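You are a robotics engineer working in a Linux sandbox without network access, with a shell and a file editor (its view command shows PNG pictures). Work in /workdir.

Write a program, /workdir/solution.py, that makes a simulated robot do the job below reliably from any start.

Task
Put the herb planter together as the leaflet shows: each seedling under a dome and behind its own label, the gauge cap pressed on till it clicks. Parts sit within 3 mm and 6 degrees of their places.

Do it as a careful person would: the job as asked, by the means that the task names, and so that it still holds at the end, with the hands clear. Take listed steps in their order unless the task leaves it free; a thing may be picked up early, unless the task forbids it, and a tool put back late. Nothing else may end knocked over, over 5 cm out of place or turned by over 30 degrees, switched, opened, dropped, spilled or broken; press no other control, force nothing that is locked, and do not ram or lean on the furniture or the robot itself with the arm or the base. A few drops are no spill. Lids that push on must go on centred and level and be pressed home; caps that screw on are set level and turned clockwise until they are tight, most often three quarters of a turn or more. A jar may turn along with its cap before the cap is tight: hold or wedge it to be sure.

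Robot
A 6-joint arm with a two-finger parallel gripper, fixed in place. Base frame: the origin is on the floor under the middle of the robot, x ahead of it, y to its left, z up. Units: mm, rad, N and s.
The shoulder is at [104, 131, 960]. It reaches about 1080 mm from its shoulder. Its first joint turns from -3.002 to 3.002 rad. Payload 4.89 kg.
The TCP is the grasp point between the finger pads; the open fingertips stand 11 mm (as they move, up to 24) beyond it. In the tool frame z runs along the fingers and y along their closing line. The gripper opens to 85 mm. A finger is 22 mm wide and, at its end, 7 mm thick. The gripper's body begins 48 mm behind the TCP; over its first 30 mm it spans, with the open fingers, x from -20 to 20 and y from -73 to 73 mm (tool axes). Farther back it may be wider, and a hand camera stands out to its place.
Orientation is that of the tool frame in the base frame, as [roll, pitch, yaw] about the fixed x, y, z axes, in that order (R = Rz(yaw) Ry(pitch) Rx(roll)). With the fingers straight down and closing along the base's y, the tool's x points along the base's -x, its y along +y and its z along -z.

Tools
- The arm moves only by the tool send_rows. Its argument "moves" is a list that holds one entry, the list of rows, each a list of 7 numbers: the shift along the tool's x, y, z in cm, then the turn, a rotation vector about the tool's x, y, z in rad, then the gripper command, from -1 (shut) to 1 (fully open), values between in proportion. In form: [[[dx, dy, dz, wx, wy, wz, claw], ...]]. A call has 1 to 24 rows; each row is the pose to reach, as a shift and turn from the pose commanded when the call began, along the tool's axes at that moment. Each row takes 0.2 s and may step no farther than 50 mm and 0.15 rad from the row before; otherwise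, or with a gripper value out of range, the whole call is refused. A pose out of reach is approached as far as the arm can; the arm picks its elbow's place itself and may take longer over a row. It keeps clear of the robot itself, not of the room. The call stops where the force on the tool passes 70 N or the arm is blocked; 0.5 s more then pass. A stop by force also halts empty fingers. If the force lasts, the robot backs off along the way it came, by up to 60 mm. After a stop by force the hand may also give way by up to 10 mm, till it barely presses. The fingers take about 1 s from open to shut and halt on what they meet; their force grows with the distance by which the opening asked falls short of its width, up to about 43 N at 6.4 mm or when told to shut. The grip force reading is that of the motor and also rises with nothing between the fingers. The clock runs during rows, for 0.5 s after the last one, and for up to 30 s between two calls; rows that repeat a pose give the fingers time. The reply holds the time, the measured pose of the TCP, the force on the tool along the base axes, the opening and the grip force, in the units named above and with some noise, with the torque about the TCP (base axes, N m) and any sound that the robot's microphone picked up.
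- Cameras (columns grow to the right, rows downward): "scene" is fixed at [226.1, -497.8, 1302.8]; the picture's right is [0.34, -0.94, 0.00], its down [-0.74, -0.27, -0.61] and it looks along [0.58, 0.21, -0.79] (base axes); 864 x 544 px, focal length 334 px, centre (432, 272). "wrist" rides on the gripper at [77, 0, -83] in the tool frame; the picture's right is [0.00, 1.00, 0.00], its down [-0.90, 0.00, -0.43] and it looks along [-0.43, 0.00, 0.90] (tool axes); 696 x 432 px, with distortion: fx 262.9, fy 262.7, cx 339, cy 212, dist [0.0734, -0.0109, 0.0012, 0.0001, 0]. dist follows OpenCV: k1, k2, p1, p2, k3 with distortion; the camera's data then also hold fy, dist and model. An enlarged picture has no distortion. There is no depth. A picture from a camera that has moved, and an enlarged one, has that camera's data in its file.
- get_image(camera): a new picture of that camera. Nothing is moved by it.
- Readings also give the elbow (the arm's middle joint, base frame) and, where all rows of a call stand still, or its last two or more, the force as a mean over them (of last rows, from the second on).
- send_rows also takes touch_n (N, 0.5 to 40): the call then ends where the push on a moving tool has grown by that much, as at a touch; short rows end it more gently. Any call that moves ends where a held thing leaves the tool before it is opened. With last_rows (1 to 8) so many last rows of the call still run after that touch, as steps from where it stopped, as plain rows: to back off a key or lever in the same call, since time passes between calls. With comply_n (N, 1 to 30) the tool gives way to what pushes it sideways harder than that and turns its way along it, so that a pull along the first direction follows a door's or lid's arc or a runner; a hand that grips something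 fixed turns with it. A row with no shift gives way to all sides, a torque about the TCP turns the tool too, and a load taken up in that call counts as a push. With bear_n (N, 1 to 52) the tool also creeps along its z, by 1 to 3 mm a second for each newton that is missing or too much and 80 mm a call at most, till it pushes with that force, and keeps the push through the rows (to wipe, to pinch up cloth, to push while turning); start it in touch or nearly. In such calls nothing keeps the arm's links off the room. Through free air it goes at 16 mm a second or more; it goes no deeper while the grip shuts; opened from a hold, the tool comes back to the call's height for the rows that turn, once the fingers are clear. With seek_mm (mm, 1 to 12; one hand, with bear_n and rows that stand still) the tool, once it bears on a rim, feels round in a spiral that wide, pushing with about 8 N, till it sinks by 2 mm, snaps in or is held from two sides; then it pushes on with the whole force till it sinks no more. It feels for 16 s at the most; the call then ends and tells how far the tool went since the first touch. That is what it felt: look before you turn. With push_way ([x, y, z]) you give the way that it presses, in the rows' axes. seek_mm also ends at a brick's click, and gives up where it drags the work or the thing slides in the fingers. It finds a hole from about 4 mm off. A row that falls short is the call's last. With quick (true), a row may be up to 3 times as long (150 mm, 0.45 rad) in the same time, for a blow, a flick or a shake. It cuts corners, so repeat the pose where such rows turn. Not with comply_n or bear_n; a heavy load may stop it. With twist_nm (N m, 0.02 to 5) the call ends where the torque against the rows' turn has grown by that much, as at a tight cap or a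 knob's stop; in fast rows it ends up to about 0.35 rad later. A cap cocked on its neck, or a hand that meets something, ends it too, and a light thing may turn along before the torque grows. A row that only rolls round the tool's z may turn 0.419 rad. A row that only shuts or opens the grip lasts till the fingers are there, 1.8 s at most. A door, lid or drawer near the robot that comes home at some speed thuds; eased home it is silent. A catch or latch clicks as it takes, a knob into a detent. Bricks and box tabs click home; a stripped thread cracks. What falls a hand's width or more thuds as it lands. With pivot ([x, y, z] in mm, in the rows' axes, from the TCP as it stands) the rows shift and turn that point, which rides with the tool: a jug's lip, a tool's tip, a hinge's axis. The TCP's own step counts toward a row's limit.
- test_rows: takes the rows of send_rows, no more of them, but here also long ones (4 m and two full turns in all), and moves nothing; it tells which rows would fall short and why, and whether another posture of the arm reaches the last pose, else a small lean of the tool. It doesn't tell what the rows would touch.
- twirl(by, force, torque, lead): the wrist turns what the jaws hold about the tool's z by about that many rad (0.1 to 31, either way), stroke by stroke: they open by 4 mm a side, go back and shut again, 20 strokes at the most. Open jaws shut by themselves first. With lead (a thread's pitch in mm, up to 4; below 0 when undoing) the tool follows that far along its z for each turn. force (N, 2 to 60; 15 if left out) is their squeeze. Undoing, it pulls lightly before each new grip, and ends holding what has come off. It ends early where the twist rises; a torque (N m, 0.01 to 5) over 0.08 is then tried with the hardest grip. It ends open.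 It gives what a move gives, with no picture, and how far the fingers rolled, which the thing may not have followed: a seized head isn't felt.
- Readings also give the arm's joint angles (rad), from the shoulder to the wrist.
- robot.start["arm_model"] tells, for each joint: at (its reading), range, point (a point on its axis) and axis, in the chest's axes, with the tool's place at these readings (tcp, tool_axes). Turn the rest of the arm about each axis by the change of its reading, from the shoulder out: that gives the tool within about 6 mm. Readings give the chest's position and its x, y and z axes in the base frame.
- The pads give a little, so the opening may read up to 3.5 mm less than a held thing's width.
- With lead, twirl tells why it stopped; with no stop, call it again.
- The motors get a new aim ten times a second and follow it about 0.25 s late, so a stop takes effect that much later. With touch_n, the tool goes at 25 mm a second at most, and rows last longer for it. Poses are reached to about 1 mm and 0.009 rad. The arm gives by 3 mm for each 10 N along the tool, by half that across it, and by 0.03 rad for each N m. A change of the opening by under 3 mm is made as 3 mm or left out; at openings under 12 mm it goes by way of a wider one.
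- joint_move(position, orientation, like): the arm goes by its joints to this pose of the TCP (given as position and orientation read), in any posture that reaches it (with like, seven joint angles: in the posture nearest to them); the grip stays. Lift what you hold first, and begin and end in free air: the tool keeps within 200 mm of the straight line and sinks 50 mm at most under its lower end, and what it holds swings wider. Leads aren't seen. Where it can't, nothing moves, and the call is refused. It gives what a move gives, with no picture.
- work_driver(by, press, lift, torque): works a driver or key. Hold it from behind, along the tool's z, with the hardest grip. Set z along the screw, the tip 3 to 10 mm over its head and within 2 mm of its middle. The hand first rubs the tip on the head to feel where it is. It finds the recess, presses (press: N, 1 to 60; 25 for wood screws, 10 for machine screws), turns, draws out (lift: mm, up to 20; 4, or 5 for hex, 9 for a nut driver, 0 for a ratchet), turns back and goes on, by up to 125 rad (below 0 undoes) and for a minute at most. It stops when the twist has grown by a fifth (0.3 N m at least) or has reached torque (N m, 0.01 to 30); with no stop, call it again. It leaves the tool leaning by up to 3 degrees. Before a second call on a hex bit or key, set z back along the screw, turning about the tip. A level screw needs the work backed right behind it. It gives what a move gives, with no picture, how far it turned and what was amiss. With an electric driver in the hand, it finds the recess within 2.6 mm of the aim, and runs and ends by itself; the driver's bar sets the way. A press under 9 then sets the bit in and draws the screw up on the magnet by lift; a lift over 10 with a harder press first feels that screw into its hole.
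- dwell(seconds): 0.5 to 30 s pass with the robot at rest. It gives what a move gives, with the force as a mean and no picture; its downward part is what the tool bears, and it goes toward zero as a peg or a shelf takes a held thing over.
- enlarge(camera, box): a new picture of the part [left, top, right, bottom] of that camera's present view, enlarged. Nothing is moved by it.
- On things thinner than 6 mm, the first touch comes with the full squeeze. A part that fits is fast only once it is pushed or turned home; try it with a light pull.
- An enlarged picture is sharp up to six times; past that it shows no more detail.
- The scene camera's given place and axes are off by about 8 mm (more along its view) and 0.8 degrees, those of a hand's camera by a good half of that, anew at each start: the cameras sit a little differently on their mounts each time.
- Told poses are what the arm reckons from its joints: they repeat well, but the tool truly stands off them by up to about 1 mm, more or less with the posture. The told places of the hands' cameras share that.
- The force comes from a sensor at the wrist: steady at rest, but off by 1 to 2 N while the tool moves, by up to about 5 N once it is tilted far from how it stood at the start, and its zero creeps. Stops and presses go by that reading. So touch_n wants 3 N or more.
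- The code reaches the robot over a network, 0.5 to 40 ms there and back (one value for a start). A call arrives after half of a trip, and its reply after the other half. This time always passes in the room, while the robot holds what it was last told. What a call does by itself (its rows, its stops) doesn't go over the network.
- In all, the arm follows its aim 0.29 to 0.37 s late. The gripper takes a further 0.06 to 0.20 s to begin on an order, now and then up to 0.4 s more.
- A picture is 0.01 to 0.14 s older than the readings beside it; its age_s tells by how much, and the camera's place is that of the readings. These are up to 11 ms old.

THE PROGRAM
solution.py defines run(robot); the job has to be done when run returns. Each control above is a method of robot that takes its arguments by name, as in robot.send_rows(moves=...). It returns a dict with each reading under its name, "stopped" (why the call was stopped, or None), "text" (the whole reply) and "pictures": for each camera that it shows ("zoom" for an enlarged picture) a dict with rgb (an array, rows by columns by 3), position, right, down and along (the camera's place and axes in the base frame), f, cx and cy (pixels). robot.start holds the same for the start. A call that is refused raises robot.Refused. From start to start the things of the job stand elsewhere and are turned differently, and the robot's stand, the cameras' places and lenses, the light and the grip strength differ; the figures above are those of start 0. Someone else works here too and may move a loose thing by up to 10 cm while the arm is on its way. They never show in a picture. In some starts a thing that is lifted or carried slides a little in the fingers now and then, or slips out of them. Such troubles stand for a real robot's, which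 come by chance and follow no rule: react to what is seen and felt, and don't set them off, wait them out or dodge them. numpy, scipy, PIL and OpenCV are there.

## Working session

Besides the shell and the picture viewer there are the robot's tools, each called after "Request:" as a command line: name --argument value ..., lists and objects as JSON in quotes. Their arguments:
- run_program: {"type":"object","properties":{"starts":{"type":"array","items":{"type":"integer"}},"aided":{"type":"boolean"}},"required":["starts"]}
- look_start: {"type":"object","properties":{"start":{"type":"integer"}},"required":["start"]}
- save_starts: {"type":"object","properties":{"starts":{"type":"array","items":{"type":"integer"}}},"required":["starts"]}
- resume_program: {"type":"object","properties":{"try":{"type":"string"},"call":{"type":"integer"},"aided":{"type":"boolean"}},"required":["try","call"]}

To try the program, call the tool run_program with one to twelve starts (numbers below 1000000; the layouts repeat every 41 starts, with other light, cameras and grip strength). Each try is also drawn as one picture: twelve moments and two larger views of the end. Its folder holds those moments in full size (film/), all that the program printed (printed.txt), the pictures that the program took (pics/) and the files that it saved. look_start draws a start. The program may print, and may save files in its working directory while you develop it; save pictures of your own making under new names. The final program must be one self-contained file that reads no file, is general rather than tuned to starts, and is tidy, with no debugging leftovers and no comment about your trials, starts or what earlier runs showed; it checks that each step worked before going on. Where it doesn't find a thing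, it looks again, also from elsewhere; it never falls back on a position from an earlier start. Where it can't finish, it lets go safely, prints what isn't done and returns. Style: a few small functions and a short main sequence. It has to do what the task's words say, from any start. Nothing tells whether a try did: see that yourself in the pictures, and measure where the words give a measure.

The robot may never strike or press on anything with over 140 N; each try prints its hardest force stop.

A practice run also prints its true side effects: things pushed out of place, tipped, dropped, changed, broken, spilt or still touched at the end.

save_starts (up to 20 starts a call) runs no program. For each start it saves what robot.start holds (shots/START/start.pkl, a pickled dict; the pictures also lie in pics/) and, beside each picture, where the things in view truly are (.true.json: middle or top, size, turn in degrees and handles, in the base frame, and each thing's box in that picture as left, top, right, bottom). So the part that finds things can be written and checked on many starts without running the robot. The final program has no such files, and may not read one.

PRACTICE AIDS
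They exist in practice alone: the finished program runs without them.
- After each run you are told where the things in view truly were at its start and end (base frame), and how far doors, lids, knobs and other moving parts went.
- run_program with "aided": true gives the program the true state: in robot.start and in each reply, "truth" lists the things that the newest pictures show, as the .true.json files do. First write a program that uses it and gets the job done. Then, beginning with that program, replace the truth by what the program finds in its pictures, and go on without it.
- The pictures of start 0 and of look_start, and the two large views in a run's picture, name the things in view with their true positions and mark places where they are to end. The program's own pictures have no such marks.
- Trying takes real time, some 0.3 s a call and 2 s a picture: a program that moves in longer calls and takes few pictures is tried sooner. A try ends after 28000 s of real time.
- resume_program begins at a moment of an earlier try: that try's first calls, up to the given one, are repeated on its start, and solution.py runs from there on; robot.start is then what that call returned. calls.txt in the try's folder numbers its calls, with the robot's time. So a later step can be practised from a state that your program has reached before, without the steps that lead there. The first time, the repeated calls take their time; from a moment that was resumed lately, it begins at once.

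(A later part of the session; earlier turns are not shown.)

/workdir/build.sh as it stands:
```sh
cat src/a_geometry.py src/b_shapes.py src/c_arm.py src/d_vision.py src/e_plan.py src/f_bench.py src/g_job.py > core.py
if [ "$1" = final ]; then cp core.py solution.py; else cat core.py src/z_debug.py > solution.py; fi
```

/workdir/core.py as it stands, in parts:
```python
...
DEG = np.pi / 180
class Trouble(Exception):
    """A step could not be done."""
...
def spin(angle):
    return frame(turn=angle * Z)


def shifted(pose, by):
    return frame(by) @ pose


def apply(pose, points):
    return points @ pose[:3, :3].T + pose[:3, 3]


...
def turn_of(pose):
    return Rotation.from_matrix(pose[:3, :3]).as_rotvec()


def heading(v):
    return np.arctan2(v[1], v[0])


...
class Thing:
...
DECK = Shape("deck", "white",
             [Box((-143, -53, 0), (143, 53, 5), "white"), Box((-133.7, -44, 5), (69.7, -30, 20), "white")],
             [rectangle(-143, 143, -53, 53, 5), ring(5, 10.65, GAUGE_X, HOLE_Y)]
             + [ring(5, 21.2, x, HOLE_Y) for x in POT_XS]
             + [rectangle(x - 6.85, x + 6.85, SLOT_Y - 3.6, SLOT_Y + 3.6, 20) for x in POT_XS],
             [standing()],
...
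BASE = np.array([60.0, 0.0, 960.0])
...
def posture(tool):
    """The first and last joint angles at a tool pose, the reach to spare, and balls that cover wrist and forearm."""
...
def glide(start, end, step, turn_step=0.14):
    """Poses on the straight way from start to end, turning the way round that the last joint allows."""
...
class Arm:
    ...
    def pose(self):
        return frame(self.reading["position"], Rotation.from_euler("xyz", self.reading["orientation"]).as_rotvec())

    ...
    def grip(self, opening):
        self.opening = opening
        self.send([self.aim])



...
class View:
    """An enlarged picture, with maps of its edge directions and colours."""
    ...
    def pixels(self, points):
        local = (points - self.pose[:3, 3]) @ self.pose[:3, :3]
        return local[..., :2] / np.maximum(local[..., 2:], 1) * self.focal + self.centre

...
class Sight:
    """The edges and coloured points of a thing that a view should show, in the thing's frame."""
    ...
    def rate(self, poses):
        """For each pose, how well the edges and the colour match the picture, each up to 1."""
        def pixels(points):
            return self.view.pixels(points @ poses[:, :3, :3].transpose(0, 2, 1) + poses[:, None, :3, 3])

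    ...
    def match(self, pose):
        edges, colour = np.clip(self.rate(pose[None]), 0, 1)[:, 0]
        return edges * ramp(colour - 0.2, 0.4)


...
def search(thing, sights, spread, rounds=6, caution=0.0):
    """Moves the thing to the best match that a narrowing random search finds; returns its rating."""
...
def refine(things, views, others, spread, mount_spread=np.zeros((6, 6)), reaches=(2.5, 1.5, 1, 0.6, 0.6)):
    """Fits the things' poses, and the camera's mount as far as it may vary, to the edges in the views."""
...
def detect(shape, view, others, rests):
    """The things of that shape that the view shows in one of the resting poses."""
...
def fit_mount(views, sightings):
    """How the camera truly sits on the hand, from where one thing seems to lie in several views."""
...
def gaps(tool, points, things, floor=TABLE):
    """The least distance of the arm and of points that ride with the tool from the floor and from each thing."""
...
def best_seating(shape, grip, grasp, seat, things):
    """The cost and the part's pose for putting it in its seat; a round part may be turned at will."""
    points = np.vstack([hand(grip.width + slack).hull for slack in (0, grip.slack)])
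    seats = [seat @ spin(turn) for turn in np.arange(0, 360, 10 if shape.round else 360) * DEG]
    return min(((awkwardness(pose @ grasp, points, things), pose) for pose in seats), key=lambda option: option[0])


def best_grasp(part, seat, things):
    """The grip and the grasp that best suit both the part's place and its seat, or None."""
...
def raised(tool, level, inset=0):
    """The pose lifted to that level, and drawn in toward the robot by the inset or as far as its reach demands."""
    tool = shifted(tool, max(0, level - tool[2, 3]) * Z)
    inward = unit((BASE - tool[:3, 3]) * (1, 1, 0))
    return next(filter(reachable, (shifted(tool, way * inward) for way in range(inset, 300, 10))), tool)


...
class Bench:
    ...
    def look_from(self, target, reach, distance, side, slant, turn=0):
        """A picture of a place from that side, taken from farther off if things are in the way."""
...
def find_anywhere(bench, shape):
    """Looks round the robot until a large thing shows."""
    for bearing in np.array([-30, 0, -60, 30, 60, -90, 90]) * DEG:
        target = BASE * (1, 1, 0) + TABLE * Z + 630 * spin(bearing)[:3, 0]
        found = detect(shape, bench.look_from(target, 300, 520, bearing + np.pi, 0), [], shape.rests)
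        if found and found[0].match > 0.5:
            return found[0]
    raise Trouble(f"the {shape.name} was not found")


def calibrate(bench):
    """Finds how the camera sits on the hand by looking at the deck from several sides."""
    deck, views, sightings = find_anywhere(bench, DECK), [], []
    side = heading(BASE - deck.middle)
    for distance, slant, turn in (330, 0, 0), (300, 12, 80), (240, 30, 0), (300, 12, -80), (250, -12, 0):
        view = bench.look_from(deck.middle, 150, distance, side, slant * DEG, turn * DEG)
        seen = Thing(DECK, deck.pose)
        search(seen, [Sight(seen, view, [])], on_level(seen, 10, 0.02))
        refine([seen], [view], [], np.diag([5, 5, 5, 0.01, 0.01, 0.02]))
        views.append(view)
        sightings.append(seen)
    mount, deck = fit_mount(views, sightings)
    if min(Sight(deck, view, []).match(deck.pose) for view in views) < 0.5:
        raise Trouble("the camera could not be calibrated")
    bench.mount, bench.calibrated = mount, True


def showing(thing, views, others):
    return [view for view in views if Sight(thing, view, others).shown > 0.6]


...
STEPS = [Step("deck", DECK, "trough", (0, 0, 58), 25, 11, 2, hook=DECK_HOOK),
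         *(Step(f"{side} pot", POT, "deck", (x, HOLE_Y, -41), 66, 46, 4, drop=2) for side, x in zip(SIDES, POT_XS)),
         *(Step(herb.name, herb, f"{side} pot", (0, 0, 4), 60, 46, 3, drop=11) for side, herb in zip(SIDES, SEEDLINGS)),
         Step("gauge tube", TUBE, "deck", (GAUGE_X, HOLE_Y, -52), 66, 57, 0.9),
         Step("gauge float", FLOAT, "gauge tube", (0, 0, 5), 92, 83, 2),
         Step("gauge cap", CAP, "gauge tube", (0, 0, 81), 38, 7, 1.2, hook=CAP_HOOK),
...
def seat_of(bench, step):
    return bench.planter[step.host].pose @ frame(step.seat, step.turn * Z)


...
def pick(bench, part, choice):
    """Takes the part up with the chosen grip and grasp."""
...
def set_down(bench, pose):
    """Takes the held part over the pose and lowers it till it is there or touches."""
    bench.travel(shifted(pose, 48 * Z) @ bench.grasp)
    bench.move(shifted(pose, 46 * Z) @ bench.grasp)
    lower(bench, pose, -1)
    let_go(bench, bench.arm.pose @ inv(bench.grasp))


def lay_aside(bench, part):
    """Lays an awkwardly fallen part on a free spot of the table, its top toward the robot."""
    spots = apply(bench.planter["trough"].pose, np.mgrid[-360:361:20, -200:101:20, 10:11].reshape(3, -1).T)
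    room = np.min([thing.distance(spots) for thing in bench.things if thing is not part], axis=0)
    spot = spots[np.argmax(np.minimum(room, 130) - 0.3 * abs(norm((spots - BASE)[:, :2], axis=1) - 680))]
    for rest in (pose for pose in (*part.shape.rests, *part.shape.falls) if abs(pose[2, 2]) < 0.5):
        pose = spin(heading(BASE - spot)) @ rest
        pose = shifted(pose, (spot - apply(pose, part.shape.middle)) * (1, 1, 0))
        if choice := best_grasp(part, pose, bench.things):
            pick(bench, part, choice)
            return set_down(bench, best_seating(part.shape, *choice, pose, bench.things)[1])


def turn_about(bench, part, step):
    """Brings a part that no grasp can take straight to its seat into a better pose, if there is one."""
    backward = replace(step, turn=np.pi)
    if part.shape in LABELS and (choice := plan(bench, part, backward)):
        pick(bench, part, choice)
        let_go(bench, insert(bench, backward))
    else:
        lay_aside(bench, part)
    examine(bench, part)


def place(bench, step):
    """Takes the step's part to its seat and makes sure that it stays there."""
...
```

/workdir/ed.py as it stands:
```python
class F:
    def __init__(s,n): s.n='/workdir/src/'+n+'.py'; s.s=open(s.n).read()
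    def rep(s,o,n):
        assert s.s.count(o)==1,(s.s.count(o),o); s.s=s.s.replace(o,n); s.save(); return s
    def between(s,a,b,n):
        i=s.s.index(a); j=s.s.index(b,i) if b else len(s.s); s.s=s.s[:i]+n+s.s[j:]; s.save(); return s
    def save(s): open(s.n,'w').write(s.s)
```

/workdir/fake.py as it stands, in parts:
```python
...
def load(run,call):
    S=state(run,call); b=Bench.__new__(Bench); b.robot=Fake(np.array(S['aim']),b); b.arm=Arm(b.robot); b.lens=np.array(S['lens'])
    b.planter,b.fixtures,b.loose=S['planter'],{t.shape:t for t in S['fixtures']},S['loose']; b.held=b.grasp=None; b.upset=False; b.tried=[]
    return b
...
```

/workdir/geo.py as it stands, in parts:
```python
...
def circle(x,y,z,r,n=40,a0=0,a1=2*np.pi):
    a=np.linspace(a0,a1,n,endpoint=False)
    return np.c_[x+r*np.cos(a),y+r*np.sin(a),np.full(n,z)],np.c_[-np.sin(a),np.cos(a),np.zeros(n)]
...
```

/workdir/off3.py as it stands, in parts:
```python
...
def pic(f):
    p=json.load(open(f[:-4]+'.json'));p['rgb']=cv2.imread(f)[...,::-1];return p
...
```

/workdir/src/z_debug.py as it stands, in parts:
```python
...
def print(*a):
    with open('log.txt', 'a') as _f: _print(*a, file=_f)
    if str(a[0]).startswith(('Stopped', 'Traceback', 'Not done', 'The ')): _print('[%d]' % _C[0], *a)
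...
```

View /workdir/tmp/s.png

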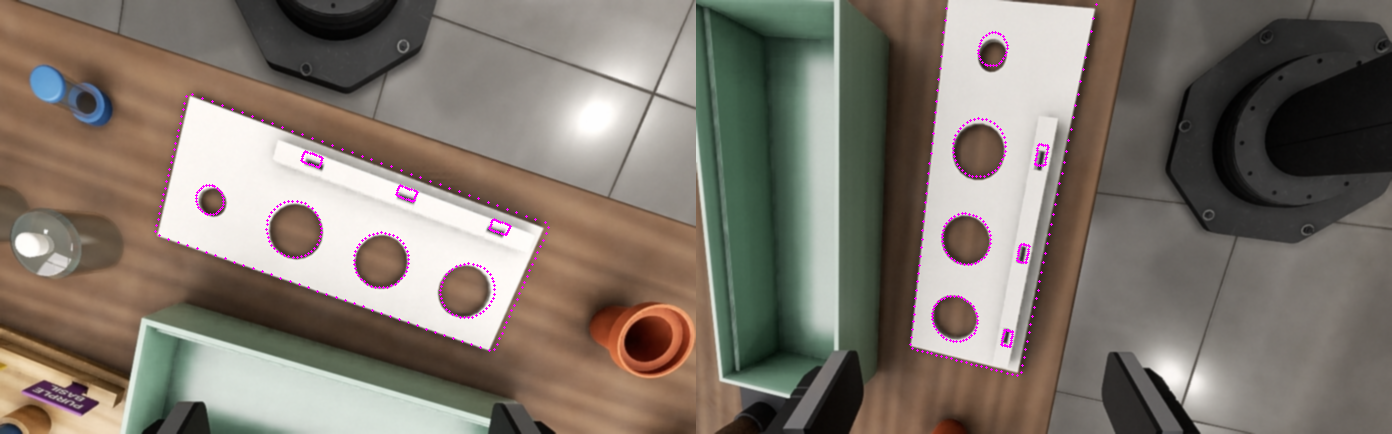

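```bash
cd /workdir; python - <<'EOF'
import pickle
s=pickle.load(open('shots/0/start.pkl','rb')); m=s['arm_model']; print(m['range'])
EOF
cat > tmp/t2.py <<'EOF'
from off3 import *
np.set_printoptions(precision=3, suppress=True, linewidth=200)
fs=sorted(glob.glob('runs/053_start60/pics/*zoom.png'))[:6]
V=[View(pic(f),np.eye(4)) for f in fs]
deck=detect(DECK,V[0],[],DECK.rests)[0]; S=[]
for view in V[1:]:
    seen=Thing(DECK,deck.pose); search(seen,[Sight(seen,view,[])],np.diag([10,10,10,0,0,.02]),rounds=7); refine([seen],[view],[],np.diag([5,5,5,.01,.01,.02])); S.append(seen)
    print(seen.middle,turn_of(seen.pose@inv(deck.pose)),seen.match,view.focal,view.centre)
m,d=fit_mount(V[1:],S); print(m[:3,3],turn_of(m),d.middle,[np.ravel(Sight(d,v,[]).rate(d.pose[None])) for v in V[1:]])
ims=[]
for v in V[1:3]:
    im=v.image.clip(0,255).astype(np.uint8).copy()
    for u,w in v.pixels(apply(d.pose,Sight(d,v,[]).edges[:,0])): cv2.circle(im,(int(round(u)),int(round(w))),1,(255,0,255),-1)
    ims.append(im)
cv2.imwrite('tmp/s.png',np.hstack(ims)[...,::-1])
EOF
python tmp/t2.py; grep -h "^survey" runs/0[45]*/log.txt | awk '{$2="";print}' | sort -u | head -50
```

```text
[[-2.96706, 2.96706], [-1.65806, 1.95477], [0.0, 0.0], [0.03491, 2.86234], [-1.15192, 4.76475], [-2.96706, 2.96706], [-3.05433, 3.05433]]
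[ 499.632 -232.01   734.169] [-0.     0.    -0.005] 0.39532598199288743 424.7 [346.7 338.8]
[ 500.936 -235.278  733.176] [-0.002  0.002 -0.017] 0.5302021892927086 369.4 [284.4 295.9]
[ 508.218 -237.894  735.874] [ 0.001 -0.001 -0.002] 0.578833466366603 285.7 [339.4 228.7]
[ 503.169 -237.265  734.039] [ 0.002 -0.002 -0.003] 0.5840767972767683 370.3 [408.7 296.7]
[ 497.103 -231.332  734.233] [ 0.    -0.    -0.005] 0.3935140948409196 354.4 [344.8 282.3]
[ -0.165   1.862 -15.872] [-0.004 -0.005 -0.   ] [ 499.033 -234.525  750.111] [array([0.799, 0.833]), array([0.814, 0.795]), array([0.828, 0.677]), array([0.821, 0.803]), array([0.792, 0.875])]
survey  mount [ -0.7 2.8 -11. ] [ 5.1 -0.5 7.5]
survey  mount [ 0. -0.7 8.6] [-0.5 0.6 -6.8]
survey  mount [ 0.6 0.4 -1.5] [ 4.5 -5.1 -2.5]
survey  mount [ 0.6 1.6 -2.3] [2. 1.1 3.8]
survey  mount [ 0.7 4.3 -4.6] [2.8 0.6 6.3]
survey  mount [ 1.3 -1. -3.8] [-1.2 3.9 -4.7]
survey  mount [ 1.3 0.5 -2.2] [-10. -5.8 -2.5]
survey  mount [ 1.8 -2.9 4.7] [-3.4 -3.6 -3.2]
survey  mount [ 1.8 2.4 -7.6] [ 8.3 5.9 -7.9]
survey  mount [ 2.4 1.6 -6.6] [ 5.1 -5.9 3.7]
survey  mount [ 4.9 -1.8 -1.7] [-0.9 -2.7 12.1]
survey  mount [ 5.2 0.7 -2.4] [4.6 0. 2.7]
survey  mount [-0.1 -5.2 4. ] [ 7.3 -9.9 -10.4]
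survey  mount [-0.2 -0.9 8.5] [-1. 1.4 -7.8]
survey  mount [-0.2 -1.7 -1.9] [-9.8 -3.7 0.9]
survey  mount [-0.3 -3.7 -1.8] [-1.4 4.1 -7.5]
survey  mount [-0.4 -1.7 -0.5] [-4.6 -1.1 0.4]
survey  mount [-0.4 -1.8 -2. ] [-9.8 -2.9 -0.3]
survey  mount [-0.5 -0.3 -7.6] [ 8.6 -4.4 -6.6]
survey  mount [-1.5 -5.3 3.5] [-1.7 1.9 -0.8]
survey  mount [-1.5 -5.4 3.4] [-2.3 1.7 0.7]
survey  mount [-2.1 -1.4 -0.5] [ -5.1 0.8 -14.3]
survey  mount [-2.1 1.4 -3.9] [ 3.6 -7.3 12.8]
survey  mount [-2.2 1.5 -3.7] [ 4.1 -7.1 11.6]
survey  mount [-2.4 2.9 -7. ] [-2.7 2.1 -2.3]
survey  mount [-2.5 1.5 -8.8] [-15.9 4.5 -5.2]
survey  mount [-4.1 2.4 -3.9] [ 0.1 6.8 -8.5]
survey  mount [-5.3 -0.4 2.4] [-6.5 2.9 6.7]
survey  mount [-5.4 -4.7 -2.9] [ 5.4 -6.3 -0.1]
survey  mount [-7.4 -0.4 7.1] [1.7 0.7 4.9]
survey  mount [0.4 1.3 0. ] [-0.8 -6.5 6.3]
survey  mount [1.7 1. 2.6] [-2.1 -5.3 1.4]
survey  mount [2.4 3.6 6.4] [ 5.3 -1.2 -0.8]
```

```bash
cd /workdir; for r in 42 46 62; do echo == $r; grep -A14 "PLACE basil label" runs/053_start$r/log.txt | head -9 | cut -c1-170; grep -E "examine basil label|TURN" runs/053_start$r/log.txt | cut -c1-170; done; grep -B6 "Stopped short, as the dome" runs/053_start62/log.txt | cut -c1-170; grep -h "Stopped.*slipped" runs/0[34][0-6]*/log.txt | sort | uniq -c
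```

```text
== 42
PLACE basil label call 304 t 509.0
   track basil label [ 419.8 -628.6  750. ] -121.20 moved [-0.3  0.  -0. ] m0.70 #66  ERR [ 0.8 -0.6] -0.0 tilt 0
   track basil label [ 419.9 -628.6  750. ] -121.10 moved [ 0.1  0.1 -0. ] m0.70 #67  ERR [ 0.9 -0.6] -0.0 tilt 0
   tilt 10 roll 0.82 w 2.9 f 37.1
  INSERT call 312
      [313] stop: row 4: the held thing left the tool; the [ 418.  -632.1  953.8] [0.0, -0.3, -0.3] 0.0
      [313] heard: thud
   TROUBLE the basil label slipped out of the fingers
Stopped short, as the basil label slipped out of the fingers.
   examine basil label [ 420.8 -628.4  773.1] m0.53 -> [ 420.7 -628.6  773.8] tilt 0 m0.61 #68 42s ERR [ 0.7 -0.6] -0.2 tilt 0
   examine basil label [ 420.7 -628.6  773.8] m0.61 -> [ 420.4 -628.7  774.2] tilt 0 m0.61 #69 19s ERR [ 0.4 -0.7] 0.2 tilt 0
== 46
PLACE basil label call 304 t 505.4
   track basil label [ 480.7 -609.3  750. ] -130.89 moved [ 1.7 -0.7 -0. ] m0.70 #66  ERR [ 0.7 -0.3] -0.0 tilt 0
   track basil label [ 480.5 -609.5  750. ] -131.01 moved [-0.1 -0.2  0. ] m0.73 #67  ERR [ 0.5 -0.5] -0.0 tilt 0
   tilt 10 roll -1.95 w 2.9 f 26.0
  INSERT call 312
      [313] stop: row 4: the held thing left the tool; the [ 483.2 -606.   951.5] [0.1, -0.5, -0.4] 0.0
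   TROUBLE the basil label slipped out of the fingers
Stopped short, as the basil label slipped out of the fingers.
   strays basil label call 338 44s [1128.  219.  796.]/0.00 [1077.  211.  838.]/0.00 [1093.  251.  798.]/0.00 [1066.  259.  814.]/0.00 [ 481. -609.  775.]/0.55
   examine basil label [ 480.5 -609.1  775.5] m0.55 -> [ 480.8 -610.   773.6] tilt 2 m0.57 #68 34s ERR [ 0.8 -1. ] -0.4 tilt 1
   examine basil label [ 480.8 -610.   773.6] m0.57 -> [ 480.5 -609.7  774. ] tilt 1 m0.57 #69 24s ERR [ 0.5 -0.7] 0.0 tilt 1
== 62
PLACE basil label call 427 t 746.8
   examine basil label [ 466.8 -641.4  774. ] m0.40 -> [ 465.8 -640.6  774.3] tilt 1 m0.55 #73 15s ERR [-0.2 -1.6] 0.3 tilt 0
   track basil label [ 466.7 -641.3  750.3] -137.64 moved [ 0.7 -0.3  0. ] m0.67 #74  ERR [ 0.4 -1.9] 0.3 tilt 0
   track basil label [ 466.8 -641.5  750.3] -137.36 moved [ 0.1 -0.2 -0. ] m0.63 #75  ERR [ 0.5 -2.1] 0.3 tilt 0
      [443] stop: row 5: the held thing left the tool; the [ 467.6 -639.1  853.6] [-0.5, 0.7, 0.1] 0.0
Stopped short, as the basil label slipped out of the fingers.
   strays basil label call 468 29s [ 468. -643.  774.]/0.50 [ 468. -640.  778.]/0.45 [1038.  228.  833.]/0.00 [1011.  224.  863.]/0.00 [ 474. -652.  769.]/0.42
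   examine basil label [ 467.9 -642.7  773.8] m0.50 -> [ 466.6 -641.4  773.9] tilt 1 m0.56 #76 34s ERR [-0.4 -1.4] -0.1 tilt 0
survey 113s mount [-0.5 -0.3 -7.6] [ 8.6 -4.4 -6.6]
   examine basil label [ 466.8 -641.4  774. ] m0.40 -> [ 465.8 -640.6  774.3] tilt 1 m0.55 #73 15s ERR [-0.2 -1.6] 0.3 tilt 0
   examine basil label [ 467.9 -642.7  773.8] m0.50 -> [ 466.6 -641.4  773.9] tilt 1 m0.56 #76 34s ERR [-0.4 -1.4] -0.1 tilt 0
   examine basil label [ 466.6 -641.4  773.9] m0.56 -> [ 466.7 -641.4  774.1] tilt 1 m0.56 #77 20s ERR [-0.3 -1.4] 0.1 tilt 0
   track gauge cap [ 675.5 -444.8  827. ]  moved [ 3.9 -1.1  0. ] m0.57 #52  ERR [ 0.6 -1.8] -0.0 tilt 3
      [310] stop: row 12: touch as was asked; the commande [ 676.  -444.7  905.8] [-0.5, 0.5, 1.2] 0.0
      [315] heard: snap
PRESS ok True call 316
PLACE left dome call 316 t 536.1
   track dome [ 519.4 -461.1  740. ]  moved [1.3 2.1 0. ] m0.05 #53 FAIL ERR [ 9.5 14.9] 0.0 tilt 0
Stopped short, as the dome is not where it was.
      1 Stopped short, as the deck slipped out of the fingers.
      1 Stopped short, as the dome slipped out of the fingers.
      2 Stopped short, as the gauge tube slipped out of the fingers.
      1 Stopped short, as the pot slipped out of the fingers.
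      1 Stopped short, as the purple basil label slipped out of the fingers.
```

```bash
cd /workdir; cat > tmp/ed3.py <<'EOF'
from ed import F
f=F('f_bench')
f.between("def calibrate","def showing",'''def calibrate(bench):
    """Finds how the camera sits on the hand by looking at the deck from several sides."""
    deck = find_anywhere(bench, DECK)
    side = heading(BASE - deck.middle)
    views = [bench.look_from(deck.middle, 150, distance, side, slant * DEG, turn * DEG)
             for distance, slant, turn in ((330, 0, 0), (300, 12, 80), (240, 30, 0), (300, 12, -80), (250, -12, 0))]
    for _ in range(3):
        sightings = [Thing(DECK, deck.pose) for _ in views]
        for seen, view in zip(sightings, views):
            search(seen, [Sight(seen, view, [])], np.diag([10, 10, 10, 0, 0, 0.02]), rounds=7)
            refine([seen], [view], [], np.diag([5, 5, 5, 0.01, 0.01, 0.02]))
        mount, deck = fit_mount(views, sightings)
    if min(Sight(deck, view, []).match(deck.pose) for view in views) < 0.5:
        raise Trouble("the camera could not be calibrated")
    bench.mount, bench.calibrated = mount, True


''')
f.rep("found[0].match > 0.5","found[0].match > 0.4")
g=F('g_job')
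g.between("def lay_aside","def turn_about",'''def free_spot(bench, part, pose):
    """The pose, shifted to where the table has room for the part within easy reach."""
    spots = apply(bench.planter["trough"].pose, np.mgrid[-360:361:20, -160:101:20, 0:1].reshape(3, -1).T)
    shifts = (spots - apply(pose, part.shape.middle)) * (1, 1, 0)
    points = apply(pose, part.shape.hull) + shifts[:, None]
    room = np.min([thing.distance(points).min(axis=1) for thing in bench.things if thing is not part], axis=0)
    unease = 0.2 * abs(norm((spots - BASE)[:, :2], axis=1) - 680) + 1e3 * (room < 15)
    return shifted(pose, shifts[np.argmax(np.minimum(room, 100) - unease)])


def lay_aside(bench, part, step):
    """Lays an awkwardly placed part on a free spot of the table, from where it can be taken to its seat."""
    shape, others = part.shape, [thing for thing in bench.things if thing is not part]
    rests = [pose for pose in (*shape.rests, *shape.falls) if abs(pose[2, 2]) < 0.5] or shape.rests
    for turn, rest in product((-90, 0, 180), rests):
        pose = free_spot(bench, part, spin(heading(bench.planter["trough"].pose[:3, 0]) + turn * DEG) @ rest)
        choice = best_grasp(part, pose, others)
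        if choice and best_grasp(Thing(shape, pose), seat_of(bench, step), others):
            pick(bench, part, choice)
            return set_down(bench, best_seating(shape, *choice, pose, others)[1])
    raise Trouble(f"no grasp reaches the {shape.name}")


''')
g.rep("        lay_aside(bench, part)\n","        lay_aside(bench, part, step)\n")
EOF
python tmp/ed3.py; sh build.sh; cat > tmp/t3.py <<'EOF'
from fake import *
b=load('053_start61',38); part=[t for t in b.loose if t.shape is DECK][0]
old=core.set_down
def sd(b,pose): print('set down',apply(inv(b.planter['trough'].pose),pose[:3,3]),heading(pose[:3,0])/DEG,b.grip.width); old(b,pose)
core.set_down=sd
t0=time.time(); place(b,STEPS[0]); print('ok',b.grip.width,time.time()-t0)
EOF
python tmp/t3.py
cat > tmp/t4.py <<'EOF'
from off3 import *
import sys
np.set_printoptions(precision=2, suppress=True, linewidth=200)
class B: pass
for run in sorted(glob.glob('runs/053*'))[int(sys.argv[1])::2]:
    fs=iter(sorted(glob.glob(run+'/pics/*zoom.png'))); b=B(); b.look_from=lambda *a: View(pic(next(fs)),np.eye(4)); t0=time.time()
    try: calibrate(b); print(run,b.mount[:3,3],turn_of(b.mount)*1000,'%.0fs'%(time.time()-t0),'|',[l for l in open(run+'/log.txt') if 'mount' in l][:1])
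    except Trouble as e: print(run,e)
EOF
python tmp/t4.py 0 > tmp/o0 & python tmp/t4.py 1; wait; cat tmp/o0
```

```text
set down [-220. -100.    0.] 135.02135655725573 35.8
runs/053_start44 [ 0.61  1.56 -2.37] [1.95 0.96 3.93] 5s | ['survey 622s mount [ 0.6  1.6 -2.3] [2.  1.1 3.8]\n']
runs/053_start48 [ 1.32 -0.97 -3.78] [-1.26  3.9  -4.88] 5s | ['survey 567s mount [ 1.3 -1.  -3.8] [-1.2  3.9 -4.7]\n']
runs/053_start56 [ 1.81 -2.86  4.7 ] [-3.33 -3.59 -3.08] 5s | ['survey 676s mount [ 1.8 -2.9  4.7] [-3.4 -3.6 -3.2]\n']
runs/053_start60 [ -0.19   1.89 -15.87] [-4.2  -5.19 -1.1 ] 5s | []
runs/053_start62 [-0.33 -0.41 -7.75] [ 8.32 -5.15 -5.05] 5s | ['survey 585s mount [-0.5 -0.3 -7.6] [ 8.6 -4.4 -6.6]\n']
runs/053_start64 [-5.22 -0.4   2.43] [-6.45  2.86  6.77] 5s | ['survey 661s mount [-5.3 -0.4  2.4] [-6.5  2.9  6.7]\n']
runs/053_start42 [-2.4   2.89 -6.97] [-2.74  2.1  -2.53] 5s | ['survey 622s mount [-2.4  2.9 -7. ] [-2.7  2.1 -2.3]\n']
runs/053_start46 [0.37 1.35 0.03] [-0.78 -6.55  6.24] 5s | ['survey 632s mount [0.4 1.3 0. ] [-0.8 -6.5  6.3]\n']
runs/053_start49 [2.37 3.59 6.43] [ 5.14 -1.14 -1.11] 5s | ['survey 622s mount [2.4 3.6 6.4] [ 5.3 -1.2 -0.8]\n']
runs/053_start59 [-0.33 -3.77 -1.81] [-1.47  4.31 -8.38] 5s | ['survey 610s mount [-0.3 -3.7 -1.8] [-1.4  4.1 -7.5]\n']
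runs/053_start61 [ 5.22  0.75 -2.35] [ 4.65 -0.    2.56] 5s | ['survey 641s mount [ 5.2  0.7 -2.4] [4.6 0.  2.7]\n']
runs/053_start63 [ 1.36  0.48 -2.13] [-9.97 -5.84 -2.62] 5s | ['survey 590s mount [ 1.3  0.5 -2.2] [-10.   -5.8  -2.5]\n']Traceback (most recent call last):
  File "/workdir/tmp/t3.py", line 6, in <module>
    t0=time.time(); place(b,STEPS[0]); print('ok',b.grip.width,time.time()-t0)
                    ~~~~~^^^^^^^^^^^^
  File "/workdir/core.py", line 1337, in place
    turn_about(bench, part, step)
    ~~~~~~~~~~^^^^^^^^^^^^^^^^^^^
  File "/workdir/core.py", line 1319, in turn_about
    lay_aside(bench, part, step)
    ~~~~~~~~~^^^^^^^^^^^^^^^^^^^
  File "/workdir/core.py", line 1308, in lay_aside
    return set_down(bench, best_seating(shape, *choice, pose, others)[1])
  File "/workdir/tmp/t3.py", line 4, in sd
    def sd(b,pose): print('set down',apply(inv(b.planter['trough'].pose),pose[:3,3]),heading(pose[:3,0])/DEG,b.grip.width); old(b,pose)
                                                                                                                            ~~~^^^^^^^^
  File "/workdir/core.py", line 1283, in set_down
    bench.travel(shifted(pose, 48 * Z) @ bench.grasp)
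    ~~~~~~~~~~~~^^^^^^^^^^^^^^^^^^^^^^^^^^^^^^^^^^^^^
  File "/workdir/core.py", line 952, in travel
    for corner in route(self.arm.aim, goal, points, self.things, TABLE + (30 if self.held else 110)):
                  ~~~~~^^^^^^^^^^^^^^^^^^^^^^^^^^^^^^^^^^^^^^^^^^^^^^^^^^^^^^^^^^^^^^^^^^^^^^^^^^^^^
  File "/workdir/core.py", line 865, in route
    raise Trouble("no free way was found")
core.Trouble: no free way was found
```

```bash
cd /workdir; cat > tmp/t3.py <<'EOF'
from fake import *
b=load('053_start61',38); part=[t for t in b.loose if t.shape is DECK][0]
old=core.route
def rt(start,goal,points,things,floor):
    try: return old(start,goal,points,things,floor)
    except Trouble:
        for level in (860,950,1050):
            a,c=raised(start,level),raised(goal,level)
            for p,q in ((start,a),(a,c),(c,goal)):
                G=glide(p,q,15); print(level,'spare %.1f gap %.1f'%(min(posture(g).spare for g in G),min(gaps(g,points,things).min() for g in G)),'roll %.2f %.2f'%(posture(p).roll,posture(q).roll), 'max %.2f'%max(abs(posture(g).roll) for g in G))
        raise
core.route=rt
try: place(b,STEPS[0]); print('ok',b.grip.width)
except Trouble as e: print(e)
EOF
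python tmp/t3.py
```

```text
860 spare 186.0 gap 21.3 roll 0.14 0.14 max 0.14
860 spare 186.0 gap 4.7 roll 0.14 -1.25 max 1.25
860 spare 186.0 gap -6.0 roll -1.25 -1.25 max 1.25
950 spare 186.0 gap 21.3 roll 0.14 0.14 max 0.14
950 spare 186.0 gap 117.1 roll 0.14 -1.25 max 1.25
950 spare 186.0 gap -6.0 roll -1.25 -1.25 max 1.25
1050 spare 186.0 gap 21.3 roll 0.14 0.14 max 0.14
1050 spare 171.8 gap 286.2 roll 0.14 -1.25 max 1.25
1050 spare 179.4 gap -6.0 roll -1.25 -1.25 max 1.25
no free way was found
```

```bash
cd /workdir; cat > tmp/ed4.py <<'EOF'
from ed import F
g=F('g_job')
g.between("def free_spot","def turn_about",'''def free_spots(bench, shape, others):
    """For each way to lie flat, the pose where the table has the most room for the shape within easy reach."""
    trough = bench.planter["trough"].pose
    spots = apply(trough, np.mgrid[-360:361:20, -160:101:20, 0:1].reshape(3, -1).T)
    rests = [pose for pose in (*shape.rests, *shape.falls) if abs(pose[2, 2]) < 0.5] or shape.rests
    for turn, rest in product((-90, 0, 180), rests):
        pose = spin(heading(trough[:3, 0]) + turn * DEG) @ rest
        shifts = (spots - apply(pose, shape.middle)) * (1, 1, 0)
        room = np.min([thing.distance(apply(pose, shape.hull) + shifts[:, None]).min(axis=1) for thing in others], axis=0)
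        best = np.argmax(np.minimum(room, 100) - 0.2 * abs(norm((spots - BASE)[:, :2], axis=1) - 680))
        if room[best] > 15:
            yield shifted(pose, shifts[best])


def lay_aside(bench, part, step):
    """Lays an awkwardly placed part on a free spot of the table, from where it can be taken to its seat."""
    shape, others = part.shape, [thing for thing in bench.things if thing is not part]
    for pose in free_spots(bench, shape, others):
        choice = best_grasp(part, pose, others)
        if choice and best_grasp(Thing(shape, pose), seat_of(bench, step), others):
            pick(bench, part, choice)
            return set_down(bench, best_seating(shape, *choice, pose, others)[1])
    raise Trouble(f"no grasp reaches the {shape.name}")


''')
EOF
python tmp/ed4.py; sh build.sh; cat >> tmp/t3.py <<'EOF'
b=load('053_start61',38); part=[t for t in b.loose if t.shape is DECK][0]; others=[t for t in b.things if t is not part]
for p in free_spots(b,DECK,others): print(apply(inv(b.planter['trough'].pose),p[:3,3]),heading(p[:3,0])/DEG, [bool(x) for x in (best_grasp(part,p,others),best_grasp(Thing(DECK,p),seat_of(b,STEPS[0]),others))])
for t in others: print(t.shape.name,apply(inv(b.planter['trough'].pose),t.middle))
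EOF
python tmp/t3.py
```

```text
ok 14.1
[-120. -160.    0.] -134.97864344274424 [True, True]
[-120. -160.    0.] 45.021356557255736 [True, True]
trough [ 0.   0.  34.6]
leaflet [  1.8 329.1 112.6]
tray [-352.    -8.5   13.5]
board [345.1  82.1  17. ]
pot [-265.3  190.6   29. ]
gauge tube [301.9 102.4  54. ]
pot [-333.3 -142.8   29. ]
pot [-51.4 144.6  29. ]
purple basil label [275.3  41.6  34. ]
gauge float [380.8 114.   62.6]
chive seedling [-422.9  -21.3   52. ]
basil seedling [-352.    -8.6   49. ]
dome [367.2 -58.7  37. ]
dome [282.5 -28.4  37. ]
basil label [423.3  63.   34. ]
dome [199.5 -41.5  37. ]
purple basil seedling [-281.2    4.    49. ]
chive label [349.7  52.6  34. ]
gauge cap [ 215.4 -196.7   11.7]
```

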